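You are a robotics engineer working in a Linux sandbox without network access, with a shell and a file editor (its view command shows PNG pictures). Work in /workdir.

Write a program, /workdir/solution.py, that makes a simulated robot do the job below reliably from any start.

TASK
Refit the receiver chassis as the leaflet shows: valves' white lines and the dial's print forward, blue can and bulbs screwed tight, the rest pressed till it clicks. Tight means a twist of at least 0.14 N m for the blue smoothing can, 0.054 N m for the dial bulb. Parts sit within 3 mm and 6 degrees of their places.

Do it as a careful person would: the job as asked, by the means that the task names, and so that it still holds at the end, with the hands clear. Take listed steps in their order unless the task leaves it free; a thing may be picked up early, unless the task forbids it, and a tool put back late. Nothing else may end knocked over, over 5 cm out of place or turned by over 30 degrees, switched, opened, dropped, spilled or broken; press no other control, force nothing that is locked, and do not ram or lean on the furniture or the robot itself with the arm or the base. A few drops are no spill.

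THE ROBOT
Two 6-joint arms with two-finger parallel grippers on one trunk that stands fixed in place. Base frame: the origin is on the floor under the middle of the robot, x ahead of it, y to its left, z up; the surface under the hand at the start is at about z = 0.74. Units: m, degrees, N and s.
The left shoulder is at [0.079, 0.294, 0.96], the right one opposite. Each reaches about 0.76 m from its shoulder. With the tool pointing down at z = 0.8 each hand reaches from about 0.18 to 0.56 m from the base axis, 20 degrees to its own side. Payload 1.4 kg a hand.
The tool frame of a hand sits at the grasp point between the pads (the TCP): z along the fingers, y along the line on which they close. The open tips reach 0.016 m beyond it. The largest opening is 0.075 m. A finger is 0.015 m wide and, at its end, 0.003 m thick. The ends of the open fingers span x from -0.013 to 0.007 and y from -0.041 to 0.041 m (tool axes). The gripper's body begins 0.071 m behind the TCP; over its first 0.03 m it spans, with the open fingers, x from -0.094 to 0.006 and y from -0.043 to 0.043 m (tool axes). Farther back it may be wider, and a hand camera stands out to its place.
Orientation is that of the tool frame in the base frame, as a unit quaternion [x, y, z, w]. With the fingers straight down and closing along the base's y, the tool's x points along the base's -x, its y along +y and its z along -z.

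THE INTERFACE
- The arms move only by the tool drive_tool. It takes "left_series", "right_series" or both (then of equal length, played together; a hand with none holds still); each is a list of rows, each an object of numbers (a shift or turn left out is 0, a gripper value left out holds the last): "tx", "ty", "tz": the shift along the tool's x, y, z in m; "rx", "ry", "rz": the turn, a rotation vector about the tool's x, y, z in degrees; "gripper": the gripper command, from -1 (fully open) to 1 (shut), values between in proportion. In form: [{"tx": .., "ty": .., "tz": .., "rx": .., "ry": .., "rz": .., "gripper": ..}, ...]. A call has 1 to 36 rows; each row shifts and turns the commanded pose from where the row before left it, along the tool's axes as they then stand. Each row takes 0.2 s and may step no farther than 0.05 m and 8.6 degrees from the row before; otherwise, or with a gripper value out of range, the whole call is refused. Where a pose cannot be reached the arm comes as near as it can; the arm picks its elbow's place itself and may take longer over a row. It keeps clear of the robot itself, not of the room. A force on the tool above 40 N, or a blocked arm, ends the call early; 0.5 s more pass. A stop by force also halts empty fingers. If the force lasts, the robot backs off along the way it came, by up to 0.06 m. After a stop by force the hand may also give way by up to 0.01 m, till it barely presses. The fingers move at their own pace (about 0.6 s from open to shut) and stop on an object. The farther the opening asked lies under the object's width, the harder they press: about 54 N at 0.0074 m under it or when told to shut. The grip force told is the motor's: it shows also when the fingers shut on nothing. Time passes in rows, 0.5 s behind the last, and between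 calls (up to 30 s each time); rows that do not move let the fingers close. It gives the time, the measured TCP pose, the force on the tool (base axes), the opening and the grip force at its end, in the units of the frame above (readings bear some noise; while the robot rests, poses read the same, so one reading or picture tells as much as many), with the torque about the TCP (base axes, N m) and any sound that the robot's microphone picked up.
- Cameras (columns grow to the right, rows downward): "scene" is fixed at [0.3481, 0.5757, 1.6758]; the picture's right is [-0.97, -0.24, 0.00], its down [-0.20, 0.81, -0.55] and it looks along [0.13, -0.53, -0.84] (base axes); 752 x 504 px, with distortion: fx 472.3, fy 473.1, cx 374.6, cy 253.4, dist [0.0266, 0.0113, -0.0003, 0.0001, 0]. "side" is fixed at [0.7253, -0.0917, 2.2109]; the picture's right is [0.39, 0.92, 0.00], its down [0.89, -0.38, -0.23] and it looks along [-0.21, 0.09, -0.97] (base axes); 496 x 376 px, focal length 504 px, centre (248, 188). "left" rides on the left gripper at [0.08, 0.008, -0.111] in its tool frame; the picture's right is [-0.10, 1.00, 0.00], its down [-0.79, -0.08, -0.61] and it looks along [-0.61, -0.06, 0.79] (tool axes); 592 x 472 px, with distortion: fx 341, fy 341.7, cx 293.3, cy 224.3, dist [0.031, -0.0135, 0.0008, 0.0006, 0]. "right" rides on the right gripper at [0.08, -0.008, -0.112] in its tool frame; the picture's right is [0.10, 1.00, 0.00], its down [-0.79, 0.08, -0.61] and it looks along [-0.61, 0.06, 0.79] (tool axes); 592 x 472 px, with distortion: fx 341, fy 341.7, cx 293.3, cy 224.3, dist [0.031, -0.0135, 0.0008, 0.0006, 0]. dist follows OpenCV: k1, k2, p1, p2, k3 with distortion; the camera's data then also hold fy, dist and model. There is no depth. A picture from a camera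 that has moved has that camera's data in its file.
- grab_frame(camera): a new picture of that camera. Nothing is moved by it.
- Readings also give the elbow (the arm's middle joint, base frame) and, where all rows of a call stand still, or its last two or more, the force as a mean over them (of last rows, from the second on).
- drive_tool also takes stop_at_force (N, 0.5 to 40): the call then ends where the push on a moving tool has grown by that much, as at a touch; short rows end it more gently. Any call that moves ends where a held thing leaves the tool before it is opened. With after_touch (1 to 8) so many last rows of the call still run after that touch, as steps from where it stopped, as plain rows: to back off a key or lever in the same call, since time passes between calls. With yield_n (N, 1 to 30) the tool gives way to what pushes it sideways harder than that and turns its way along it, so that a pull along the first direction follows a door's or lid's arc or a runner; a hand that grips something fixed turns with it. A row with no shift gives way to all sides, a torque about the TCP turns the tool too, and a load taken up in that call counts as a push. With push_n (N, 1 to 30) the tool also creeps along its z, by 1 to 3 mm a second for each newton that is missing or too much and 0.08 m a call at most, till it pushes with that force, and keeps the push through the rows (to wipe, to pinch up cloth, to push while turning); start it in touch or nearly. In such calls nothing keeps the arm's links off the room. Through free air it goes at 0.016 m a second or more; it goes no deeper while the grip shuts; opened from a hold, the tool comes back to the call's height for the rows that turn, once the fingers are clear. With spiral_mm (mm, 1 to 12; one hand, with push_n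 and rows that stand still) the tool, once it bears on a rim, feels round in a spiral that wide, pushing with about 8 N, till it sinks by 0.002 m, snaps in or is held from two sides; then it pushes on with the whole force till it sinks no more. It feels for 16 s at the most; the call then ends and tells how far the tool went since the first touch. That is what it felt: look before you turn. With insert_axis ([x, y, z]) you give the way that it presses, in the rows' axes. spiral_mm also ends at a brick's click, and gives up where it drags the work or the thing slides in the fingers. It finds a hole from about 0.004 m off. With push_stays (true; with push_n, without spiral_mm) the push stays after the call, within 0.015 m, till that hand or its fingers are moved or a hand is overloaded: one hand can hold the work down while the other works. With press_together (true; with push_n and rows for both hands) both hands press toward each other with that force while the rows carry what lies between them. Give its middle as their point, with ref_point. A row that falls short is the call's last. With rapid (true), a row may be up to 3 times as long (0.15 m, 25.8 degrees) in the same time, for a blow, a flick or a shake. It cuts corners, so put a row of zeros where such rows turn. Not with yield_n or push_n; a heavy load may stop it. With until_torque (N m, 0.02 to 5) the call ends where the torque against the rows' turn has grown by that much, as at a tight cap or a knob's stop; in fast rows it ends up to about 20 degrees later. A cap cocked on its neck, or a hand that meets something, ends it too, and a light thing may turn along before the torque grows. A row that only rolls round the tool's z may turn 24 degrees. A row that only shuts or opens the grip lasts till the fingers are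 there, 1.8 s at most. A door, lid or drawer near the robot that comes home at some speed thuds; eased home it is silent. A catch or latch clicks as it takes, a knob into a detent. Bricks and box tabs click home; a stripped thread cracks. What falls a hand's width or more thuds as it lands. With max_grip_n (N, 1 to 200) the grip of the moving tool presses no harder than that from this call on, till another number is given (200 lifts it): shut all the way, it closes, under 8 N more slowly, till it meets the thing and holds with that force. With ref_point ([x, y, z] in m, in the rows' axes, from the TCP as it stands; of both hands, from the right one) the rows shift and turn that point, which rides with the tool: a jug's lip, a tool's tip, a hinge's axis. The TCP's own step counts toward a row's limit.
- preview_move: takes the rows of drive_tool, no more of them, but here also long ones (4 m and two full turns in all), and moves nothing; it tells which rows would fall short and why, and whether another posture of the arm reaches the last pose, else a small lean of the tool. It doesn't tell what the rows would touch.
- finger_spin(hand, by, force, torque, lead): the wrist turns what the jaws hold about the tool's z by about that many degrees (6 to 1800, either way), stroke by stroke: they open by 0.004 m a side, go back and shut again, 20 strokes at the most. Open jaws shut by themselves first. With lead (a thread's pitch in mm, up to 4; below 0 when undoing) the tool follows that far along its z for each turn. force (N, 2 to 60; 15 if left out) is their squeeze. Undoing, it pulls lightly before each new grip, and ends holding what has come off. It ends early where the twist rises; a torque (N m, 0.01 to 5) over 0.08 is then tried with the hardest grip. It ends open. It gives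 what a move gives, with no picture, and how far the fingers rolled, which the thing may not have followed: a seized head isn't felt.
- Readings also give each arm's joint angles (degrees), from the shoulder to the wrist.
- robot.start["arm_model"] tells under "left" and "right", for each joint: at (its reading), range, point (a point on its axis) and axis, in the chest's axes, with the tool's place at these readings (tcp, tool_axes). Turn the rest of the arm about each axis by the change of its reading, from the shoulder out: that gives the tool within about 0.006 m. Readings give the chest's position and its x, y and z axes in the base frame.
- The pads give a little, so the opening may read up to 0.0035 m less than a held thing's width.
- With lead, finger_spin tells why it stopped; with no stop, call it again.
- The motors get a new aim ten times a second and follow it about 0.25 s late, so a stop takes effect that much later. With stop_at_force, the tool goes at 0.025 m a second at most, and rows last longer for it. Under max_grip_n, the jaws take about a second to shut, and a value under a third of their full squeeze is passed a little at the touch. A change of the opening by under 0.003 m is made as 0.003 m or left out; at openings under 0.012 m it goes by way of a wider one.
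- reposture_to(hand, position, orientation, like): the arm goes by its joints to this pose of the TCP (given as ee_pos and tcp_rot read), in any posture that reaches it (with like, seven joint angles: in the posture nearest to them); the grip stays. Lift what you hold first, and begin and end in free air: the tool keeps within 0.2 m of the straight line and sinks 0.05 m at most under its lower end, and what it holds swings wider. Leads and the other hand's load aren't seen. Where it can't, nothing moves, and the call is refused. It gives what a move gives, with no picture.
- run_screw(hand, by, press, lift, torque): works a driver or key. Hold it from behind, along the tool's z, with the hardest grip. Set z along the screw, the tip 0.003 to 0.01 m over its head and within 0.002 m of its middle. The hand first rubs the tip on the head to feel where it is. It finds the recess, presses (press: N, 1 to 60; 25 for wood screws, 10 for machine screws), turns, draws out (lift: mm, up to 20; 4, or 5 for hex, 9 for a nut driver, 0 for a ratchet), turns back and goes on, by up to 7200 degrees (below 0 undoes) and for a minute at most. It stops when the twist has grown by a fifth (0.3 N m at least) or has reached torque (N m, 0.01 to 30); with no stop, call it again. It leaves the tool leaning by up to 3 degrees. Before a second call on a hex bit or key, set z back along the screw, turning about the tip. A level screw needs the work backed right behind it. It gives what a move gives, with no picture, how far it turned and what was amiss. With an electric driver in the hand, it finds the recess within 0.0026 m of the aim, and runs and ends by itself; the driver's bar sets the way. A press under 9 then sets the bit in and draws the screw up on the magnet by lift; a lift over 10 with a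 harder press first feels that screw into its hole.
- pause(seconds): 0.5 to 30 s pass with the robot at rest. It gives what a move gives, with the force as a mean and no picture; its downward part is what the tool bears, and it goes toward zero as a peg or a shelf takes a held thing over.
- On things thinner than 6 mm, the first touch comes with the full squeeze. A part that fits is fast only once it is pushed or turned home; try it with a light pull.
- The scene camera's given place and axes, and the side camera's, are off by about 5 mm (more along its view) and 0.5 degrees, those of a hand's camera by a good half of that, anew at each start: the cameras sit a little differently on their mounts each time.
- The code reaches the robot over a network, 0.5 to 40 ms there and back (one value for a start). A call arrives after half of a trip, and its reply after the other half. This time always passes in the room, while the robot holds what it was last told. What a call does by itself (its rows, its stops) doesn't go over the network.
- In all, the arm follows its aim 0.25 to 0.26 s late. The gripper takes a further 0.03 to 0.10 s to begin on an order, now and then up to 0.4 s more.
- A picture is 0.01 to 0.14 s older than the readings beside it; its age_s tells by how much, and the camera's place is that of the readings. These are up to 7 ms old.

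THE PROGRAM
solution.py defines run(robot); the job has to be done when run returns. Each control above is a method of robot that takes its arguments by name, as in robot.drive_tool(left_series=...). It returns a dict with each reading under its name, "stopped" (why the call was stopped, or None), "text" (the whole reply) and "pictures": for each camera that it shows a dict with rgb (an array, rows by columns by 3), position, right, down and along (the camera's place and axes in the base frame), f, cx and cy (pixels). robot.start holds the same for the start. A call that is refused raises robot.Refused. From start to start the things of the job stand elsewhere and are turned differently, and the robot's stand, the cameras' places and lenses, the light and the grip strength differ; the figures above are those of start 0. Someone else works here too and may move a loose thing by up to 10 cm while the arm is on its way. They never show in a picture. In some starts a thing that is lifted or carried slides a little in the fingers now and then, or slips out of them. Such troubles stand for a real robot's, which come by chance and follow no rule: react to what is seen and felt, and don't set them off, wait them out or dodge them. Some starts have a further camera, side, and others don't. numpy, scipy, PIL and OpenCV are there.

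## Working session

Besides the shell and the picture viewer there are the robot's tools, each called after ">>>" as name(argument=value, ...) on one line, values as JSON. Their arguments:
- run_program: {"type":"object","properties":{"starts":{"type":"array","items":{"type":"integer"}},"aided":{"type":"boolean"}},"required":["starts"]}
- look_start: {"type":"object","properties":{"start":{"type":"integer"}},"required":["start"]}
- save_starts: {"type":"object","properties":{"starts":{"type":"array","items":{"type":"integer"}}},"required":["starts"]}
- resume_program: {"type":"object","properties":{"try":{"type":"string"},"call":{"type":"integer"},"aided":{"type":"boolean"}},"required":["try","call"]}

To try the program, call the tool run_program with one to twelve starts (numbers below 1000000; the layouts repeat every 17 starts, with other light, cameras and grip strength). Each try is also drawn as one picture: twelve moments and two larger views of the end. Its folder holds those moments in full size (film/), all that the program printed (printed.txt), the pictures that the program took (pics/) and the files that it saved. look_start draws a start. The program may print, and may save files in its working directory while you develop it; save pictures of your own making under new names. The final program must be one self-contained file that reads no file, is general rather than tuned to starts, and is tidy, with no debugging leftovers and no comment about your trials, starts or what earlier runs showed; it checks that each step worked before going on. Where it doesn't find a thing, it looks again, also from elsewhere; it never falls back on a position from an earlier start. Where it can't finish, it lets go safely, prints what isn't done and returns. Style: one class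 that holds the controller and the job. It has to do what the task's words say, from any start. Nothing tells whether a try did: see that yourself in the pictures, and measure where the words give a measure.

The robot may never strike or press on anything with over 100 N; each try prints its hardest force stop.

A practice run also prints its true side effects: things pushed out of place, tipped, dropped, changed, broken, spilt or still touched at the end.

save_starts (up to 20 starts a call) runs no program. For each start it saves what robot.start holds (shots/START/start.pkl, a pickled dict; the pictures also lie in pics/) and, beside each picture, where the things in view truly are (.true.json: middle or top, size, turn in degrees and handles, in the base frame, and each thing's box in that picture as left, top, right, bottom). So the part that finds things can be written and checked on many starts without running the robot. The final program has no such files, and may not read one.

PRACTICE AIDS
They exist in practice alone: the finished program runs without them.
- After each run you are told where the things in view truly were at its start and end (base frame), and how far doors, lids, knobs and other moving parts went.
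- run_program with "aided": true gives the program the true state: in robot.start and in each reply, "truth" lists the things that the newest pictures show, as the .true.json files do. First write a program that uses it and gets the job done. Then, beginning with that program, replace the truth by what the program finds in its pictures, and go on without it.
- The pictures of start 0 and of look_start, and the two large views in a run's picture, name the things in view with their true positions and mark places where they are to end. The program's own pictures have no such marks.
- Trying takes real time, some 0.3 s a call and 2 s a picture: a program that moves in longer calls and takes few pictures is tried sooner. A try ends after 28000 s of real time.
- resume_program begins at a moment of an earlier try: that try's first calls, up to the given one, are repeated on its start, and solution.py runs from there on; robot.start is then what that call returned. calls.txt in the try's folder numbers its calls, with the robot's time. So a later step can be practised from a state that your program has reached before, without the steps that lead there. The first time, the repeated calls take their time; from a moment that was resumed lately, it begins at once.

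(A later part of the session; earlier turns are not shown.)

```bash
cd /workdir && cat src/c_track.py src/d_move.py src/e_look.py
```

```text
    # ------------------------------------------------------------ belief
    # Things, hands and cameras form a tree of frames. One Kalman filter holds
    # the error of every frame against its parent and the arms' joint errors.

    def add(self, name, parent, local, shape=(), spread=(0,) * 6):
        """Enter a frame, or enter it anew, with a spread in mm and degrees."""
        if name in self.nodes:
            slot = self.nodes[name].slot
            self.cov[slot] = self.cov[:, slot] = 0
        else:
            slot = self.new_slot(6)
        self.nodes[name] = Data(parent=parent, local=local, shape=shape, slot=slot)
        self.loosen(name, spread)

    def new_slot(self, size):
        self.cov = np.pad(self.cov, (0, size))
        return slice(len(self.cov) - size, len(self.cov))

    def loosen(self, name, spread, axes=np.eye(4)):
        """Doubt a frame by so many mm and degrees more, along and about the given axes."""
        slot, root = self.nodes[name].slot, adjoint(axes) * spread * np.repeat([MM, DEG], 3)
        self.cov[slot, slot] += root @ root.T

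    def pose(self, name, change=None):
        """Where a frame is in the room, optionally under a change of the belief."""
        if name is None:
            return np.eye(4)
        if name in HANDS:
            arm = self.arms[name]
            return self.true_tool(name, arm.read, arm.joints, 0 if change is None else change[arm.slot])
        node = self.nodes[name]
        pose = self.pose(node.parent, change) @ node.local
        return pose if change is None else pose @ nudge(change[node.slot])

    def twist(self, name, change):
        """How a frame moves in the room for each entry of the belief."""
        out = np.zeros((6, len(self.cov)))
        if name in HANDS:
            arm = self.arms[name]
            _, axes, points = chain(arm, arm.joints)
            by_joints = np.hstack([np.cross(points, axes), axes]).T @ joint_terms(arm, arm.joints)
            out[:, arm.slot] = np.hstack([by_joints, adjoint(level(arm.points[0]))])
        elif name is not None:
            out = self.twist(self.nodes[name].parent, change)
            out[:, self.nodes[name].slot] = adjoint(self.pose(name, change))
        return out

    def true_tool(self, hand, read, joints, change=0):
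        """Where the tool truly is when the motors read this pose."""
        arm = self.arms[hand]
        errors, foot = arm.errors + change, level(arm.points[0])
        bent = chain(arm, joints + joint_terms(arm, joints) @ errors[:10] / DEG)[0]
        return foot @ nudge(errors[10:]) @ inv(foot) @ bent @ inv(chain(arm, joints)[0]) @ read

    def adopt(self, fit):
        for node in self.nodes.values():
            node.local = node.local @ nudge(fit.change[node.slot])
        for arm in self.arms.values():
            arm.errors = arm.errors + fit.change[arm.slot]
        self.cov = (fit.cov + fit.cov.T) / 2

    # ------------------------------------------------------------ fitting shapes to pictures

    def scene_for(self, view, change=None):
        camera = inv(self.pose(view.camera, change))
        return {name: (node.shape, camera @ self.pose(name, change))
                for name, node in self.nodes.items() if len(node.shape)}

    def edges_of(self, view, names, change=None, spacing=4):
        scene = self.scene_for(view, change)
        found = {name: expected_edges(view, scene, name, spacing) for name in names}
        found = {name: edges for name, edges in found.items() if edges}
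        if sum(len(edges.points) for edges in found.values()) < 10:
            return None
        keys = vars(next(iter(found.values())))
        edges = Data(**{key: np.concatenate([vars(e)[key] for e in found.values()]) for key in keys})
        edges.thing = np.repeat(np.arange(len(found)), [len(e.points) for e in found.values()])
        edges.names = list(found)
        return edges

    def placed(self, view, edges, change):
        """The edge points in the camera, and how they move there with the belief."""
        camera, shake = inv(self.pose(view.camera, change)), self.twist(view.camera, change)
        points = np.zeros_like(edges.points)
        moves = np.zeros(points.shape + (len(self.cov),))
        for k, name in enumerate(edges.names):
            own, twist = edges.thing == k, self.twist(name, change) - shake
            room = carry(self.pose(name, change), edges.points[own])
            lever = np.cross(np.eye(3)[:, None], room).transpose(1, 2, 0)
            points[own], moves[own] = carry(camera, room), camera[:3, :3] @ (twist[:3] + lever @ twist[3:])
        return points, moves

    def guesses(self, view, edges, count):
        """Try a grid over what the belief leaves open; the best separate changes."""
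        points, moves = self.placed(view, edges, None)
        values, vectors = np.linalg.eigh(self.cov)
        root = vectors * np.sqrt(np.maximum(values, 0))
        flow = (lens_slope(view, points) @ moves @ root).reshape(-1, len(root))
        power, modes = np.linalg.eigh(flow.T @ flow / len(points))
        size, modes = np.sqrt(np.maximum(power[::-1][:4], 1e-9)), root @ modes[:, ::-1][:, :4]
        step = 2.0
        while np.prod(2 * (3.2 * size // step) + 1) > 40000:
            step *= 1.1
        axes = [np.arange(-(3.2 * s // step), 3.2 * s // step + 1) * step for s in size]
        grid = np.stack(np.meshgrid(*axes), -1).reshape(-1, 4)
        grid = grid[length(grid / size) < 4]
        pick = np.unique(np.linspace(0, len(points) - 1, 160).astype(int))
        few = Data(normals=edges.normals[pick].astype(np.float32), step=edges.step[pick].astype(np.float32))
        soft = softened(view, step / 2.5) if step > 2.5 else view
        shifts = (moves[pick] @ modes / size).transpose(0, 2, 1)
        score = []
        for part in np.array_split(grid, len(grid) // 2000 + 1):
            pixels = project(view, (points[pick, None] + part @ shifts).astype(np.float32))
            score.append(edges.weight[pick] @ edge_response(soft, few, pixels, strict=True)[1])
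        score = np.concatenate(score) / edges.weight[pick].sum() - 0.003 * length(grid / size) ** 2
        best, floor = [], score.max() - 0.4 * abs(score.max())
        while len(best) < count and score.max() >= floor:
            top = grid[score.argmax()]
            best.append(modes @ (top / size))
            score[length(grid - top) < 2.6 * step] = -9
        return best

    def refine(self, view, edges, change, reaches):
        """Pull the edges onto the picture's, weighing that against the belief."""
        for reach in reaches:
            points, moves = self.placed(view, edges, change)
            offset, sure = match_edges(view, edges, project(view, points), reach)
            rows = (edges.normals[:, None] @ lens_slope(view, points) @ moves)[:, 0]
            wanted, left = offset + rows @ change, offset
            for scale in (0.6 * reach, 0.4 * reach, 0.25 * reach):
                weight = sure * edges.weight / (1 + (left / scale) ** 2) ** 2
                weight = weight / (0.5 + weight.sum() / 120)
                known = rows.T * weight
                cov = np.linalg.solve(np.eye(len(self.cov)) + self.cov @ known @ rows, self.cov)
                change = cov @ known @ wanted
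                left = wanted - rows @ change
        agree = sure * np.exp(-0.5 * left ** 2) * edges.weight
        counts = np.bincount(edges.thing, edges.weight)
        return Data(change=change, cov=cov, score=agree.sum() / counts.sum(), count=counts.sum(),
                    each=dict(zip(edges.names, np.bincount(edges.thing, agree) / counts)),
                    counts=dict(zip(edges.names, counts)))

    def fit(self, view, names, tries=4, spacing=4):
        """The best fit of the named things to the picture; None if out of sight."""
        edges = self.edges_of(view, names, spacing=spacing)
        if edges is None:
            return None
        fits = [self.refine(view, edges, guess, (5, 3, 3)) for guess in self.guesses(view, edges, tries)]
        best = max(fits, key=lambda fit: fit.score)
        edges = self.edges_of(view, names, best.change, spacing * 0.75)
        return self.refine(view, edges, best.change, (4, 3, 2.5)) if edges else None


    # ------------------------------------------------------------ moving

    def take(self, reply, hands=HANDS):
        """Take in new readings. The farther a hand has moved, the less is known of its play."""
        self.reply, self.sounds = reply, self.sounds + str(reply.get("heard", ""))
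        for hand in hands:
            arm = self.arms[hand]
            moved = as_six(inv(arm.read) @ reading(reply, hand))
            arm.read, arm.gap = reading(reply, hand), reply[hand + "_finger_gap"]
            arm.joints = np.array(reply[hand + "_joint angles"])[arm.real]
            kept = np.exp(-length(moved[:3]) / 0.04 - length(moved[3:]) / 0.3)
            arm.droop, arm.doubt = arm.droop * kept ** 0.15, 1 - (1 - arm.doubt) * kept ** 0.3
            node = self.nodes[hand + " hand"]
            node.local = nudge(kept * as_six(node.local))
            self.cov[node.slot] *= kept
            self.cov[:, node.slot] *= kept
            self.loosen(hand + " hand", PLAY * np.sqrt(1.2 - kept ** 2))
            for side, name in zip(FINGERS, fingers_of(hand)):
                self.add(name, hand + " hand", level((0, side * arm.gap / 2, 0)), FINGERS[side])

    def aim_for(self, hand, pose):
        """What to ask of the motors for the hand truly to be at this pose."""
        arm = self.arms[hand]
        wanted = pose @ inv(self.nodes[hand + " flange"].local @ self.nodes[hand + " hand"].local)
        aim = wanted @ inv(self.true_tool(hand, arm.read, arm.joints)) @ arm.read
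        for _ in range(3):
            aim = wanted @ inv(self.true_tool(hand, aim, solve_arm(arm, aim)[0])) @ aim
        return aim @ nudge(arm.droop)

    def drive(self, hand, aims, gap=None, **options):
        """Send the arm through these motor poses, one row each; False if it is stopped on the way."""
        arm = self.arms[hand]
        for _ in range(2):
            aims = [bent(arm, aim) for aim in aims]
            aims = [aim for a, b in zip([arm.aim] + aims, aims) for aim in straight(a, b, 0.048, 8.4)]
        for first in range(0, len(aims), 36):
            rows, last = [], arm.aim
            for aim in aims[first:first + 36]:
                step = as_six(inv(last) @ aim) / np.repeat([1, DEG], 3)
                rows.append(dict(zip(("tx", "ty", "tz", "rx", "ry", "rz"), step.tolist())))
                if gap is not None:
                    rows[-1]["gripper"] = float(np.clip(1 - 2 * gap / 0.075, -1, 1))
                last = aim
            self.take(self.robot.drive_tool(**{hand + "_series": rows}, **options), [hand])
            arm.aim = last
            if self.reply["stopped"] or "out of reach" in self.reply["text"]:
                self.hold_still(hand)
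                break
        self.check_grip(hand)
        return arm.aim is aims[-1]

    def hold_still(self, hand):
        """After a call that was cut short, give the arms a known command again: where they are."""
        self.take(self.reply)
        for arm in self.arms.values():
            arm.aim = bent(arm, arm.read)
        aim = self.arms[hand].aim
        with suppress(self.robot.Refused):
            self.take(self.robot.reposture_to(
                hand=hand, position=aim[:3, 3].tolist(), like=list(self.reply[hand + "_joint angles"]),
                orientation=Rotation.from_matrix(aim[:3, :3]).as_quat().tolist()))

    def move(self, hand, pose, gap=None, step=0.012):
        """Bring the hand straight to a true pose in free air."""
        arm, aim = self.arms[hand], self.aim_for(hand, pose)
        foot = aim @ self.nodes[arm.holds].local if arm.holds else aim
        self.settle(hand, straight(arm.aim, eased(arm, aim, foot[:3, 3], 1.2), step, 3), gap)

    def settle(self, hand, aims, gap=None, before=()):
        """Go through these motor poses to rest in free air, and learn how far the arm droops there."""
        arm = self.arms[hand]
        if not self.drive(hand, [*before, *shaken(arm, aims)], gap):
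            raise Halted(f"the {hand} arm was stopped on its way")
        if apart(arm.read, arm.aim)[0] < 14:
            arm.droop = arm.droop + arm.doubt * (as_six(inv(arm.read) @ arm.aim) - arm.droop)
            arm.doubt = 0.5

    def set_gap(self, hand, gap, force=200):
        return self.drive(hand, [self.arms[hand].aim], gap, max_grip_n=force)

    def obstacles(self, but=()):
        return [(node.shape, inv(self.pose(name))) for name, node in self.nodes.items()
                if len(node.shape) and name not in but and not (node.parent or "").startswith(HANDS)]

    def elbow_room(self, hand, pose):
        """The gap between the forearm or wrist and the bench's side wall."""
        return clearance([(BENCH[1:], inv(self.pose("bench")))], limb(self.arms[hand], pose), 0.1) - 0.045

    def carried_points(self, hand, gap):
        points, held = hand_points(gap), self.arms[hand].holds
        if held:
            points = np.vstack([points, carry(self.nodes[held].local, outline_points(PARTS[held].shape, 6))])
        return points

    def travel(self, hand, pose, gap=None):
        """Go to a true pose through free air, by the lowest way that keeps clear of all things."""
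        arm = self.arms[hand]
        obstacles = self.obstacles()
        points = self.carried_points(hand, max(arm.gap, gap or 0))
        goal = self.aim_for(hand, pose)
        goal = raised(arm, goal, goal[2, 3])

        def room(aims):
            true = [self.true_tool(hand, aim, solve_arm(arm, aim)[0]) for aim in aims]
            return np.array([clearance(obstacles, carry(tool, points), self.elbow_room(hand, tool)) for tool in true])

        best = None
        for rise in (None, 0.0, 0.02, 0.04, 0.07, 0.1, 0.13, 0.16):
            ends = [arm.aim, goal]
            if rise is not None:
                ends = [raised(arm, end, max(arm.aim[2, 3], goal[2, 3]) + rise) for end in ends]
            legs = [(straight, arm.aim, ends[0]), (partial(swung, arm), *ends), (straight, ends[1], goal)]
            way = [arm.aim] + [aim for make, a, b in legs for aim in make(a, b, 0.012, 5)]
            free = room(way)
            walked = np.cumsum([0] + [length(b[:3, 3] - a[:3, 3]) for a, b in zip(way, way[1:])])
            wanted = np.minimum(np.minimum(free[0] + 0.2 * walked, free[-1] + 0.2 * (walked[-1] - walked)), 0.022)
            spare = (free - wanted).min()
            if best is None or spare > best[0]:
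                best = spare, legs
            if spare > -0.003:
                break
        aims = []
        for (make, a, b), step in zip(best[1], (0.02, 0.035, 0.02)):
            if length(as_six(inv(a) @ b)) > 1e-4:
                aims += make(a, b, step) + [b]
        self.settle(hand, [goal], gap, aims[:-1])

    def park(self, hand):
        rest = frame(leaning(0, 15), (0.26, 0.31 if hand == "left" else -0.31, 0.98))
        if apart(self.pose(hand + " hand"), rest)[0] > 40:
            self.travel(hand, rest)

    # ------------------------------------------------------------ looking

    def picture(self, camera):
        reply = self.robot.grab_frame(camera=camera)
        self.sounds += str(reply.get("heard", ""))
        return make_view(reply["pictures"][camera], camera)

    def standing(self):
        """The things that are on the bench, not in a hand."""
        return [name for name, node in self.nodes.items()
                if len(node.shape) and not (node.parent or "").startswith(HANDS)]

    def update(self, view, names, least=0.3, **options):
        """Fit the things to the picture and believe the result if it is good."""
        fit = self.fit(view, names, **options)
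        if fit is None or fit.score < least:
            return None
        self.adopt(fit)
        return fit

    def trial(self, view, names, doubted, spread, axes=np.eye(4)):
        """The fit that results if one frame is doubted more; the belief stays as it is."""
        kept = self.cov.copy()
        self.loosen(doubted, spread, axes)
        fit, self.cov = self.fit(view, names), kept
        return fit

    def follow(self, view, name):
        """Find a held part again: as it sat in the fingers, or shifted if that fits clearly better."""
        self.loosen(name, (0.2, 0, 0.2, 0, 0.7, 0), self.pivot(name))
        fit = self.fit(view, [name])
        for spread, gain in ((SLIDE, 0.08), (SWIVEL, 0.18)):
            if fit and name != self.entered:
                moved = self.trial(view, [name], name, spread, self.pivot(name))
                if moved and moved.score > max(fit.score + gain, 0.35):
                    fit = moved
        if fit and fit.score > 0.25:
            self.adopt(fit)
            view.seen[name] = fit.score

    def pivot(self, name):
        """A frame in a held part at the spot between the pads: y along the jaws, z up the part."""
        hand = inv(self.nodes[name].local)
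        return level(carry(hand, (-4 * MM, 0, self.grasp.spec.pad * MM)), heading_of(hand[:, 1]) - 90)

    def look(self, hand, patient=True):
        """Take a picture with a hand's camera and bring the belief up to it."""
        view = self.picture(hand)
        self.update(view, fingers_of(hand), 0.45)
        things = [name for name in self.standing() if name not in ("bench", "leaflet")]
        fit = self.fit(view, things)
        if fit and fit.score < 0.45:
            fit = self.trial(view, things, hand + " hand", 3 * PLAY)
        view.seen = {name: 0 for name in things if fit and fit.counts.get(name, 0) > 12}
        view.missing = set()
        if fit and fit.score > 0.35:
            self.adopt(fit)
            view.seen = {name: fit.each[name] for name in view.seen}
            for name in things:
                if fit.counts.get(name, 0) > 40 and view.seen[name] < 0.35 and self.nodes[name].parent is None:
                    self.catch_up(view, name)
        elif fit and patient:  # the arm may still be swinging
            self.take(self.robot.pause(seconds=2.5), [hand])
            return self.look(hand, False)
        for arm in self.arms.values():
            if arm.holds:
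                self.follow(view, arm.holds)
        return view

    def catch_up(self, view, name):
        """Follow a thing that has been pushed a little, or note that it is gone."""
        fit = self.trial(view, self.group(name), name, (7, 7, 0, 0, 0, 3))
        if fit and fit.score > max(view.seen[name] + 0.15, 0.45):
            self.adopt(fit)
            view.seen.update(fit.each)
        elif view.seen[name] < 0.2:
            view.missing.add(name)

    def face(self, hand, point, swing=0, slant=25):
        """Look at a point with a hand's camera, from swing degrees aside of the arm's
        own way there, with the hand leaning by about slant degrees."""
        arm, other = self.arms[hand], other_than(hand)
        heading = heading_of(point - arm.points[0])
        obstacles, points = self.obstacles(), self.carried_points(hand, 0.075)
        avoid = carry(self.pose(other + " hand"), self.carried_points(other, self.arms[other].gap))[::4]
        other_limb, best = limb(self.arms[other], self.arms[other].read), None
        for share, lean, far in itertools.product((1, 0.5, 0), range(slant - 20, 60, 10), np.arange(0.26, 0.5, 0.04)):
            sight = carry(arm.mount, far * unit(np.array([0, -0.3, 1])))
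            pose = frame(leaning(heading + swing * share, lean), point) @ level(-sight)
            own = carry(pose, points)
            worth = min(1, solve_arm(arm, pose)[1] / 10, (own[:, 2].min() - TABLE_Z - 0.1) / 0.03,
                        clearance(obstacles, own, self.elbow_room(hand, pose)) / 0.035,
                        (cdist(own[::4], avoid).min() - 0.06) / 0.06,
                        (cdist(limb(arm, pose), other_limb).min() - 0.12) / 0.06)
            worth -= abs(lean - slant) / 200 + far - 0.6 * share
            if best is None or worth > best[0]:
                best = worth, pose
        with suppress(Halted):
            self.travel(hand, best[1], None if arm.holds else 0.075)
        return self.look(hand)
```

```bash
cd /workdir && cat src/f_find.py; cat dev.py x1.py xall.py xw.py xfull.py x2.py; cat ev3.sh sec.sh build.sh ed.py
```

```text
    # ------------------------------------------------------------ finding things

    def group(self, name):
        """A thing and what stands in it."""
        return [name] + [child for child, node in self.nodes.items() if node.parent == name]

    def known(self, name):
        return bool(self.pose(name)[2, 3] > 0)

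    def shape_of(self, name):
        """A part's shape; a valve's is without its white line till that has been seen."""
        return PARTS[name].shape[:-2] if name in self.unread else PARTS[name].shape

    def middle(self, name):
        return carry(self.pose(name), middle_of(self.nodes[name].shape))

    def seek(self, view, name, places):
        """Search the picture for a thing in the fields around these places; True if it is found."""
        node, kept = self.nodes[name], self.cov.copy()
        best = Data(worth=1.9, fit=None)
        for twin, (shape, pose) in self.scene_for(view).items():
            if shape is node.shape and twin != name and self.known(twin) and pose[2, 3] > 0.05:
                view = painted_out(view, carry(pose, outline_points(shape, 3)))
        for place in places:
            self.add(name, None, place, node.shape, FIELD)
            fit = self.fit(view, self.group(name), spacing=3)
            if fit and fit.score > 0.4 and (fit.score - 0.25) * fit.count ** 0.5 > best.worth:
                best = Data(worth=(fit.score - 0.25) * fit.count ** 0.5, fit=fit, node=self.nodes[name])
                if fit.score > 0.58 and best.worth > 4:
                    break
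        self.nodes[name], self.cov = best.node if best.fit else node, kept
        if best.fit:
            self.adopt(best.fit)
            self.loosen(name, (2, 2, 0, 0, 0, 1))
        return best.fit is not None

    def inspect(self, hand, name, swing=0):
        """Look closely at where a thing is believed to be; True if it is there."""
        if name == "dial stand":
            swing -= 35
        view = self.face(hand, carry(self.pose(name), UP * 0.03), swing)
        if view.seen.get(name, 0) < 0.35 and not self.seek(view, name, [self.pose(name)]):
            return False
        for valve_name in self.unread & set(self.group(name)):
            self.read_line(view, valve_name)
        return True

    def sweep(self, hand, name):
        """Search the bench for a thing with a hand's camera, field by field."""
        places = FIXTURES[name].places
        for middle in dict.fromkeys(tuple(place[:3, 3]) for place in places):
            self.nodes[name].local = NOWHERE
            near = [place for place in places if tuple(place[:3, 3]) == middle]
            if self.seek(self.face(hand, np.array(middle)), name, near) and self.inspect(hand, name):
                return
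        self.nodes[name].local = NOWHERE

    def overview(self):
        """Pictures of the fixed cameras, with the arms out of the way."""
        for hand in HANDS:
            self.park(hand)
        return [self.picture(camera) for camera in self.fixed]

    def survey(self, doubted=()):
        """Seek from afar whatever is not where it is believed to be, then
        look at that from near by, which also shows each arm's errors."""
        views, first_time = self.overview(), not any(map(self.known, SCREENS))
        for view in views:
            self.update(view, ["bench"])
        lost, loose = {}, [name for name in FIXTURES if self.nodes[name].parent is None and name not in self.astray]
        for name in loose:
            if not any(self.update(view, self.group(name), 0.42, spacing=3) for view in views):
                lost[name] = [self.pose(name) @ level((0, 0, 0), yaw) for yaw in (0, -22, 22)] + FIXTURES[name].places
                self.nodes[name].local = NOWHERE
        for name, places in lost.items():
            if not any(self.seek(view, name, places) for view in views):
                self.nodes[name].local = places[0]
        if first_time and all(map(self.known, SCREENS)):
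            self.nodes.update(zip(SCREENS, sorted(map(self.nodes.get, SCREENS), key=lambda node: node.local[0, 3])))
        for hand, name in itertools.product(HANDS[::-1], loose):
            if hand in FIXTURES[name].hands and (name in lost or name in doubted):
                self.park(other_than(hand))
                wanted = name == "chassis" or set(self.group(name)) & set(PARTS)
                if not (self.known(name) and self.inspect(hand, name)) and wanted:
                    self.sweep(hand, name)

    def study(self, view):
        camera, scene = self.pose(view.camera), self.scene_for(view)
        if not view.camera.startswith(HANDS):
            for k, point in enumerate(np.vstack([limb(arm, arm.read) for arm in self.arms.values()])[::2]):
                scene[k] = LIMB, inv(camera) @ level(point)
        return studied(view, scene, camera)

    def gaze(self, point, swing=0):
        """A steep view of a point from the nearer hand, studied for what is odd in it."""
        hand = self.nearer_hand(level(point))
        self.park(other_than(hand))
        return self.study(self.face(hand, point, swing, 5 if swing else -5))

    def ground(self, middle, reaches, step):
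        """Spots over a field of the bench, each on top of whatever is known to stand there."""
        eye = level((*middle[:2], TABLE_Z + 9))
        rays = unit(lattice((*reaches, 0), step) - 9 * UP)
        depth = cast({name: (self.nodes[name].shape, inv(eye) @ self.pose(name)) for name in self.standing()}, rays)[0]
        spots = carry(eye, rays * np.minimum(depth, -9 / rays[:, 2])[:, None])
        return spots[spots[:, 2] < TABLE_Z + 0.115]

    def hunting_grounds(self, last):
        """Views, each with the spots to try in it and the likeness that is worth a closer
        look: first around where a part was last, then everywhere."""
        for swing in (0, 60 if last[1] > 0 else -60):
            yield self.gaze(last, swing), self.ground(last, (130, 130), 5), 0.16
        for view in map(self.study, self.overview()):
            for y in sorted((-0.24, 0.3), key=lambda y: abs(y - last[1])):
                yield view, self.ground((0.5, y), (280, 1000 * abs(y) + 30), 7), 0.25
        fields = lattice((200, 400, 0), 200) + (0.54, 0.03, last[2])
        for field in sorted(fields, key=lambda field: length(field - last)):
            yield self.gaze(field), self.ground(field, (130, 130), 6), 0.25

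    def sightings(self, shape, last):
        """Points at which a stray part seems to be: plain ones at once, faint ones when all has been seen."""
        poses = [resting(shape, 0.005 * UP, *posture) for posture in POSTURES]
        tried, faint = [NOWHERE[:2, 3]], []
        for view, spots, plain in self.hunting_grounds(last):
            for _ in range(2):
                spots = spots[cdist(spots[:, :2], tried).min(1) > 0.04]
                field = np.r_[spots.mean(0)[:2], TABLE_Z]
                guess = likeliest([view], shape, level(field) @ poses, spots - field)[0]
                if guess.worth < plain:
                    faint.append(guess)
                    break
                tried.append(guess.middle[:2])
                yield guess.middle
        for guess in sorted(faint, key=lambda guess: -guess.worth)[:8]:
            if length(guess.middle[:2] - tried).min() > 0.03:
                tried.append(guess.middle[:2])
                yield guess.middle

    def sharpened(self, name, views, pose):
        """Fit a part's edges in several studied views: its pose then, and how well its edges and its looks agree."""
        shape, scores = self.shape_of(name), []
        self.add(name, None, pose, shape)
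        for view in views * 2:
            if len(scores) % len(views) == 0:
                self.loosen(name, np.array([3, 3, 5, 4, 4, 0]) / (1 + len(scores)), level(middle_of(shape)))
            self.add("earlier camera", None, inv(view.back), spread=PLAY / 2)
            fit = self.update(Data(**{**vars(view), "camera": "earlier camera"}), [name], 0.25, spacing=3)
            scores.append(fit.score if fit else 0.2)
        pose = self.pose(name)
        return Data(pose=pose, edges=np.mean(scores[len(views):]),
                    worth=likeliest(views, shape, [pose], lattice((1, 1, 1), 1))[0].worth)

    def hunt(self, name):
        """Find a part that has fallen or been put elsewhere, however it lies and whichever end is which."""
        if "valve" in name:
            self.unread.add(name)
        shape = self.shape_of(name)
        last = np.r_[(self.pose(name) if self.known(name) else self.seat(name))[:2, 3], TABLE_Z + 0.015]
        ends = [np.eye(4), frame(rot((0, np.pi, 0)), 2 * middle_of(shape))]
        enough = 0.05 + 0.16 * np.mean([solid.trust for solid in shape])
        self.add(name, None, NOWHERE, shape)
        self.hunted.add(name)
        for point in self.sightings(shape, last):
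            views = [self.gaze(point, swing) for swing in (40, -40, 0)]
            guess = pinned_down(views, shape, point)
            others = self.obstacles(but=[other for other in PARTS if "valve" in other and name in SCREENS])
            if guess.worth > enough * (0.7 if clearance(others, [guess.middle]) > 0 else 2):
                best = max((self.sharpened(name, views, guess.pose @ end) for end in ends),
                           key=lambda found: found.edges + found.worth)
                if guess.worth + best.edges / 3 > enough + 0.12:
                    self.add(name, None, best.pose, shape)
                    self.loosen(name, (2, 2, 2, 2, 2, 0), level(middle_of(shape)))
                    return self.astray.discard(name)
                self.add(name, None, NOWHERE, shape)
        raise Trouble(f"the {name} is nowhere to be seen")

    def read_line(self, view, name):
        """Turn a valve in the belief to where the picture shows its white line."""
        scene = self.scene_for(view)
        pose, node = scene[name][1], self.nodes[name]
        angles = np.arange(-180, 180, 2)
        out = -np.c_[np.cos(angles * DEG), np.sin(angles * DEG), 0 * angles]
        rings = [(13.1, 13), (13.1, 15)] + [(15.4, height) for height in (27, 28.5, 30, 38.5, 40, 41.5)]
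        points = carry(pose, np.array([out * radius + UP * height for radius, height in rings]) * MM)
        white = sample(view.image, project(view, points)).min(2)
        ridge = (white - np.maximum(np.roll(white, 6, 1), np.roll(white, -6, 1))) / (white + 20)
        shown = ((out @ unit(inv(pose)[:3, 3] * [1, 1, 0]) > 0.45)
                 & (cast(scene, unit(points[4]))[2] == list(scene).index(name)))
        score = np.where(shown, np.percentile(ridge, 30, axis=0), 0)
        if score.max() < 0.15:
            return
        best = angles[sum(np.roll(score, k) for k in range(-2, 3)).argmax()]
        if name in self.unread or abs(best) > 5:
            self.add(name, node.parent, node.local @ level((0, 0, 0), best), PARTS[name].shape,
                     (1, 1, 0.3, 0.7, 0.7, 4))
            self.unread.discard(name)
# development harness: logging, overlays, checkpoints.  exec'd after the sources.
import os,pickle,time,traceback,re
np.set_printoptions(precision=2,suppress=True,linewidth=200)
U6=np.repeat([MM,DEG],3)
def fm(x,n=1): return '['+' '.join(f'{v:.{n}f}' for v in np.ravel(x))+']'
def log(*a):
    with open('log.txt','a') as f: print(*a,file=f)
def diff(A,B): return fm(np.r_[(A[:3,3]-B[:3,3])*1000,rotvec(A[:3,:3]@B[:3,:3].T)/DEG])
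STD=('stops so far','hardest press of base, trunk or arm so far','stopped','text','time','pictures','truth','chest position','chest axes','taken')
class Spy:
    def __init__(s,r): s.r=r; s.start=r.start; s.Refused=r.Refused; s.n=0; s.truth=r.start.get('truth'); s.pic=None; s.stops=[]
    def __getattr__(s,k):
        def f(**kw):
            if time.time()-T0>LIMIT: log('TIME UP'); raise SystemExit
            try: r=getattr(s.r,k)(**kw)
            except s.Refused as e: log('REFUSED',k,e); raise
            s.n+=1
            if k!='grab_frame' and (r.get('stopped') or 'out of reach' in r['text']): s.stops.append(' '.join(l for l in r['text'].split('\n') if 'stop' in l or 'reach' in l or 'heard' in l))
            if k=='grab_frame': s.truth=r.get('truth'); s.pic=r['pictures'][kw['camera']]
            return r
        return f
def overlay(t,v,names=None,sc=1.5):
    im=cv2.resize((255*(np.clip(v.image[:,:,::-1],0,255)/255)**.75).astype(np.uint8),None,fx=sc,fy=sc,interpolation=cv2.INTER_CUBIC)
    ed=t.edges_of(v,names or [n for n,x in t.nodes.items() if len(x.shape)],spacing=4)
    if ed:
        off,sure=match_edges(v,ed,ed.pixels,3)
        for p,o,s in zip(ed.pixels,off,sure):
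            cv2.circle(im,tuple(np.round(((p+.5)*sc-.5)*16).astype(int)),12,(0,255,0) if s>0 and abs(o)<1 else (255,0,255),-1,cv2.LINE_AA,4)
    return im[::-1,::-1].copy() if v.camera.startswith(HANDS) else im
class Dev(ChassisRefit):
    def __init__(s,robot,run=None,n=0):
        os.makedirs('my',exist_ok=True); s.lastview=None
        if run: s.robot=Spy(robot); s.resume(run,n)
        else: super().__init__(Spy(robot))
    def state(s):
        d={k:v for k,v in vars(s).items() if k not in('robot','lastview')}
        d['nodes']={n:Data(**{**vars(x),'shape':shape_key(x.shape)}) for n,x in s.nodes.items()}
        return d
    def restore(s,f):
        d=pickle.load(open(f,'rb')); d=d.get('state',d)
        for x in d['nodes'].values(): x.shape=all_shapes()[x.shape] if isinstance(x.shape,str) else x.shape
        vars(s).update(d)
    def mark(s,tag):
        s.flush(); pickle.dump(s.state(),open(f'my/ck{s.robot.n}.pkl','wb')); log(f'=== {tag} (call {s.robot.n})')
    def resume(s,run,n):
        s.restore(f'/workdir/runs/{run}/my/ck{n}.pkl'); s.robot.n=n
    def flush(s):
        if s.lastview is not None:
            n,v=s.lastview; s.lastview=None
            if OVERLAYS: cv2.imwrite(f'my/o{n:03d}.jpg',overlay(s,v),[1,88])
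    def drive(s,h,aims,gap=None,**o):
        s.flush(); a=s.arms[h]; n0=len(s.robot.stops)
        try: return super().drive(h,aims,gap,**o)
        finally:
          for t in s.robot.stops[n0:]: log('STOP',t)
          s.logdrive(h,aims)
    def logdrive(s,h,aims):
        r=s.reply; a=s.arms[h]
        ex={k:v for k,v in r.items() if k not in STD and not k.startswith(('left_','right_')) and 'allow a turn' not in k and 'stopped' not in k}
        log(f"{s.robot.n} {r['time']:.0f}s",h[0],len(aims),fm(a.read[:3,3]*1000),'err','z%.1f'%(a.read[2,3]*1000),diff(a.read,aims[-1]),'F',fm(r[h+'_contact_force'],0),fm(r[h+'_ft_torque'],2),'gap',round(a.gap*1000,1),r[h+'_gripper_force'],r['stopped'] or '',ex or '')
        with open('my/calls.pkl','ab') as f: pickle.dump(dict(n=s.robot.n,h=h,aim=aims[-1],read=a.read,joints=a.joints,F=r[h+'_contact_force'],M=r[h+'_ft_torque'],text=r['text']),f)
        return r
    def picture(s,c):
        s.flush(); v=super().picture(c); s.lastview=(s.robot.n,v)
        p=dict(s.robot.pic); p['rgb']=cv2.imencode('.png',p['rgb'])[1]
        pickle.dump(dict(state=s.state(),pic=p,cam=c,truth=s.robot.truth),open(f'my/p{s.robot.n:03d}.pkl','wb'))
        return v
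    def fit(s,v,names,*a,**k):
        f=super().fit(v,names,*a,**k)
        if s.astray&set(names) and len(names)==1: return f
        if 'finger' not in names[0] or not f or f.score<.5: log(f'   fit p{s.robot.n}',names[0] if len(names)<3 else 'many',f and f'{f.score:.2f} n={f.count:.0f}',' '.join(f'{n}:{e:.2f}' for n,e in f.each.items() if e<.35) if f and len(names)>2 else '')
        return f
    def true(s,name):
        k=name.replace('first ','').replace('second ','').replace('blue can','blue'); X=s.pose(name)
        ts=[t for t in s.robot.truth or [] if k in t['name']]
        if not ts: return log('   true',name,'unseen')
        t=min(ts,key=lambda t:length(t['centre'][:2]-X[:2,3])); h=SIZE[k]
        log('   true',name,fm(np.array(t['centre'])*1000,0),'foot/top',t['foot_top_z'],'yaw',t['yaw']+90,'tilt',t['tilt'],'| believed',fm(carry(X,(0,0,h*MM/2))*1000),f'yaw {yaw_of(X):.1f} tilt {tilt_of(X):.1f}',{k:v for k,v in t.items() if k not in('name','centre','size','yaw','tilt','foot_top_z','box')} or '')
    def from_truth(s,i):
        import json,glob
        T={}
        for f in glob.glob(f'/workdir/shots/{i%17}/pics/*.true.json'):
            for t in json.load(open(f))['things']: T[(t['name'],tuple(t['centre']))]=t
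        X=lambda t:level(t['centre'][:2]+[t['foot_top_z'][0]],t['yaw']+90); W={}
        get=lambda k:sorted([t for t in T.values() if k in t['name']],key=lambda t:-t['centre'][1])
        for n in PARTS: W[n]=X(get(n.replace('first ','').replace('second ','').replace('blue can','blue'))[-1 if 'second' in n else 0])
        S=(1,1,0,0,0,.5)
        s.add('chassis',None,X(get('chassis')[0])@level((.011,0,0)),CHASSIS,S)
        s.add('valve tray',None,level(np.r_[(W['red valve'][:2,3]+W['grey valve'][:2,3])/2,.74],yaw_of(W['tuning drum'])),FIXTURES['valve tray'].shape,S)
        s.add('can tray',None,level(np.r_[(W['blue can'][:2,3]+W['voltage plug'][:2,3])/2,.74],yaw_of(W['blue can'])),FIXTURES['can tray'].shape,S)
        s.add('dial stand',None,shifted(W['dial glass'],-.006*UP),STAND,S)
        for n,p in PARTS.items():
            par=None if 'screen' in n else 'dial stand' if 'dial' in n else 'valve tray' if p.hand=='left' else 'can tray'
            s.add(n,par,inv(s.pose(par))@W[n],p.shape,(.6,.6,0,0,0,0))
SIZE={'gold valve':82,'red valve':82,'screen':62,'coil can':66,'black valve':86,'glass valve':92,'grey valve':74,'blue':70,'tuning drum':24,'voltage plug':25,'bulb':31,'dial glass':56}
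OVERLAYS=True; T0=time.time(); LIMIT=2400
def all_shapes():
    d={k:v for k,v in globals().items() if k.isupper() and isinstance(v,list) and v and isinstance(v[0],Data)}
    d.update({n:p.shape for n,p in {**FIXTURES,**PARTS}.items()}); d['TRAY']=d['can tray'][:1]; d.update({f'f{k}':v for k,v in FINGERS.items()}); return d
def shape_key(sh):
    for k,v in all_shapes().items():
        if v is sh: return k
    return sh
def seat_err(s,n,yaw=0): log('SEAT',n,fm(np.r_[s.off_seat(n),as_six(inv(s.seat(n,yaw))@s.pose(n))[3:]/DEG]))
def wrapm(name):
    def deco(f):
        g=getattr(Dev,name); setattr(Dev,name,lambda s,*a,**k:f(s,lambda:g(s,*a,**k),*a,**k))
    return deco
@wrapm('look')
def _(s,call,h,patient=True):
    v=call()
    if not patient: log('IMPATIENT'); return v
    n=s.arms['left'].holds or s.arms['right'].holds; c=getattr(s,'cur',None)
    if n: log(f'      p{s.robot.n}{h[0]} off',fm(s.off_seat(n)[:2]),'h %.1f tilt %.1f'%(s.height_of(n),tilt_of(s.pose(n))),'ch %.2f held %.2f'%(v.seen.get('chassis',0),v.seen.get(n,0)))
    elif c: log(f'      p{s.robot.n}{h[0]} {c} %.2f'%v.seen.get(c,0),'in hand',fm(carry(inv(s.pose(h+' hand'))@s.pose(c),UP*PARTS[c].grip*MM)*1000))
    if n: s.true(n)
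    return v
for _n in ('plan_fitting','plan_changing','plan_turning'):
    @wrapm(_n)
    def _(s,call,n,_n=_n):
        g=s.g=call(); log('PLAN',n,_n[5:],*descr(g)); return g
def descr(g):
    if not hasattr(g,'hold'): return ['none']
    H=g.hold; lean=np.arctan2(-H[2,0],-H[2,2])/DEG
    return [g.hand,'lean %.0f turn %.0f'%(lean,wrap(heading_of(H[:,1])-90)),'yaw',g.yaw,'skew',g.skew,'sweep',getattr(g,'sweep',0),'ease %.2f'%getattr(g,'ease',g.worth)]+([fm(g.goal[:3,3]*1000,0),'tilt %.0f to %.0f'%(tilt_of(g.goal),heading_of(g.goal[:,2]))] if hasattr(g,'goal') else [])
def gs(g): return '%.2f %s t%.0f/%.0f'%(g.worth,fm(g.middle*1000,0),tilt_of(g.pose),heading_of(g.pose[:,2]))
_pd=pinned_down
def pinned_down(v,sh,m):
    g=_pd(v,sh,m); log('PINNED',fm(m*1000,0),gs(g)); return g
@wrapm('seek')
def _(s,call,v,n,places,*a):
    r=call(); log('SEEK',n,v.camera,r,fm(s.pose(n)[:2,3]*1000,0),'%.1f'%yaw_of(s.pose(n))); return r
@wrapm('read_line')
def _(s,call,v,n):
    r=call(); log('LINE',n,n not in s.unread,'%.1f'%yaw_of(s.pose(n)),[t['yaw']+90 for t in s.robot.truth or [] if t['name']==n]); return r
for _n in ('enter','press','screw','hunt','set_down'):
    @wrapm(_n)
    def _(s,call,n,*a,_n=_n,**k):
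        s.cur=n; s.mark(_n+' '+n); return call()
@wrapm('leave')
def _(s,call,n,g):
    try: return call()
    finally: log('LEFT',n,s.sounds); seat_err(s,n,g.yaw); s.true(n)
@wrapm('hunt')
def _(s,call,n):
    call(); s.true(n)

import random
DROP=[]; INJ=[]
@wrapm('enter')
def _(s,call,n,g):
    if n in DROP: DROP.remove(n); INJ.append(n)
    return call()
_drive=Dev.drive
def _d(s,h,aims,gap=None,**o):
    if not INJ: return _drive(s,h,aims,gap,**o)
    n=INJ.pop(); _drive(s,h,aims[:random.randint(2,6)],gap); log('INJECT',n,fm(s.pose(n)[:3,3]*1000,0))
    s.set_gap(h,PARTS[n].opening); s.set_gap(h,0); log('NOT DROPPED'); return _drive(s,h,aims[6:],gap,**o)
Dev.drive=_d
@wrapm('draw_back')
def _(s,call):
    log('TROUBLE',traceback.format_exc().strip().split('\n')[-1]); s.mark('draw_back'); return call()
@wrapm('fetch')
def _(s,call,n):
    s.cur=n; s.mark('fetch '+n); return call()
LIMIT=3600
def run(robot):
    s=Dev(robot); random.seed(int(robot.start['left_ee_pos'][0]*1e4)); DROP[:]=WHAT()
    try:
        for n in PARTS:
            if not s.see_through(n):
                print('FAILED',n); log('FAILED',n)
                for h,a in s.arms.items():
                    if a.holds: s.set_down(a.holds,h,s.grasp.rack,s.grasp.origin)
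    except Exception: log(traceback.format_exc()); print(traceback.format_exc()[-400:])
    s.flush()
_print=print
def print(*a,**k):
    if k or 'At the' not in a[0]: _print(*a,**k)
def WHAT(): return [random.choice(SCREENS),'tuning drum','voltage plug',random.choice(['first bulb','second bulb']),'dial glass']
@wrapm('hunt')
def _(s,call,n):
    if n=='dial glass':
        for sw in (0,-50): s.gaze(np.r_[s.pose(n)[:2,3],.75],sw)
        s.flush(); raise SystemExit
    return call()

@wrapm('draw_back')
def _(s,call):
    log('TROUBLE',traceback.format_exc().strip().split('\n')[-1]); s.mark('draw_back'); return call()
@wrapm('fetch')
def _(s,call,n):
    s.cur=n; s.mark('fetch '+n); return call()
def run(robot):
    s=Dev(robot)
    try: s.run(); s.picture('scene')
    except Exception: log(traceback.format_exc()); print(traceback.format_exc()[-400:])
    s.flush()
def run(robot):
    s=Dev(robot,'036_start37',155); s.hunted={'second coil can'}
    try:
        print(s.see_through('second coil can'))
    except Exception: log(traceback.format_exc()); print(traceback.format_exc()[-600:])
    s.flush()
#!/bin/bash
./ev.sh $1 200 | grep -v "LINE" | sed -E 's/<run_path>\. //; s/ yaw -?[0-9.]+//g; s/PINNED \[[^]]*\]/PIN/; s/^[0-9]+: (PLAN)/\1/; s/PLAN .* (fitting|changing|turning) (l|r)[a-z]*/\1 \2/; s/ lies where.*/ CANNOT/; s/^ +//; s/ ease / /; s/ lean / /' | grep -v "is not in the fingers" | cut -c1-90 | awk '/INJECT|TROUBLE/{p=1} p{printf "%s;",$0} /LEFT|FAILED/{if(p)print ""; p=0}'; echo
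#!/bin/bash
# sec.sh run "from pattern" "to pattern" [width] : part of a log, compact
f=$(ls -d /workdir/runs/$1)/log.txt
awk -v a="$2" -v b="$3" '$0~a{p=1} p{print} p&&$0~b{exit}' $f | grep -v "^   fit p" | sed -E 's/^([0-9]+) [0-9]+s ([lr] [0-9]+) \[[^]]*\] err/\1 \2/; s/foot.top \[[^]]*\] //; s/believed //; s/^   true [a-z ]*/   T /; s/^ +/ /; s/-0\.0+([] ])/0\1/g; s/([[ -])0\./\1./g; s/(yaw -?[0-9]+)\.[0-9]/\1/g' | cut -c1-${4:-170}
#!/bin/bash
# build.sh [extra files appended]
cd /workdir; cat src/a_geom.py src/b_models.py src/c0_head.py src/c_track.py src/d_move.py $(ls src/[e-z]_*.py 2>/dev/null) > core.py; cat core.py "$@" > solution.py; python -m py_compile solution.py
def sub(f,a,b):
    f='/workdir/'+f; s=open(f).read(); assert s.count(a)==1,(f,a,s.count(a)); open(f,'w').write(s.replace(a,b))
def method(f,name,new):
    """replace a whole def (method or function) by new text"""
    import re
    f='/workdir/'+f; s=open(f).read()
    m=re.search(r'^( *)def '+name+r'\(',s,re.M); assert m,name
    ind=m.group(1); rest=s[m.end():]
    e=re.search(r'\n\n+(?= {0,%d}[^ \n])'%len(ind),rest)
    end=m.end()+(e.start() if e else len(rest.rstrip('\n')))
    open(f,'w').write(s[:m.start()]+new.strip('\n')+s[end:])
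```

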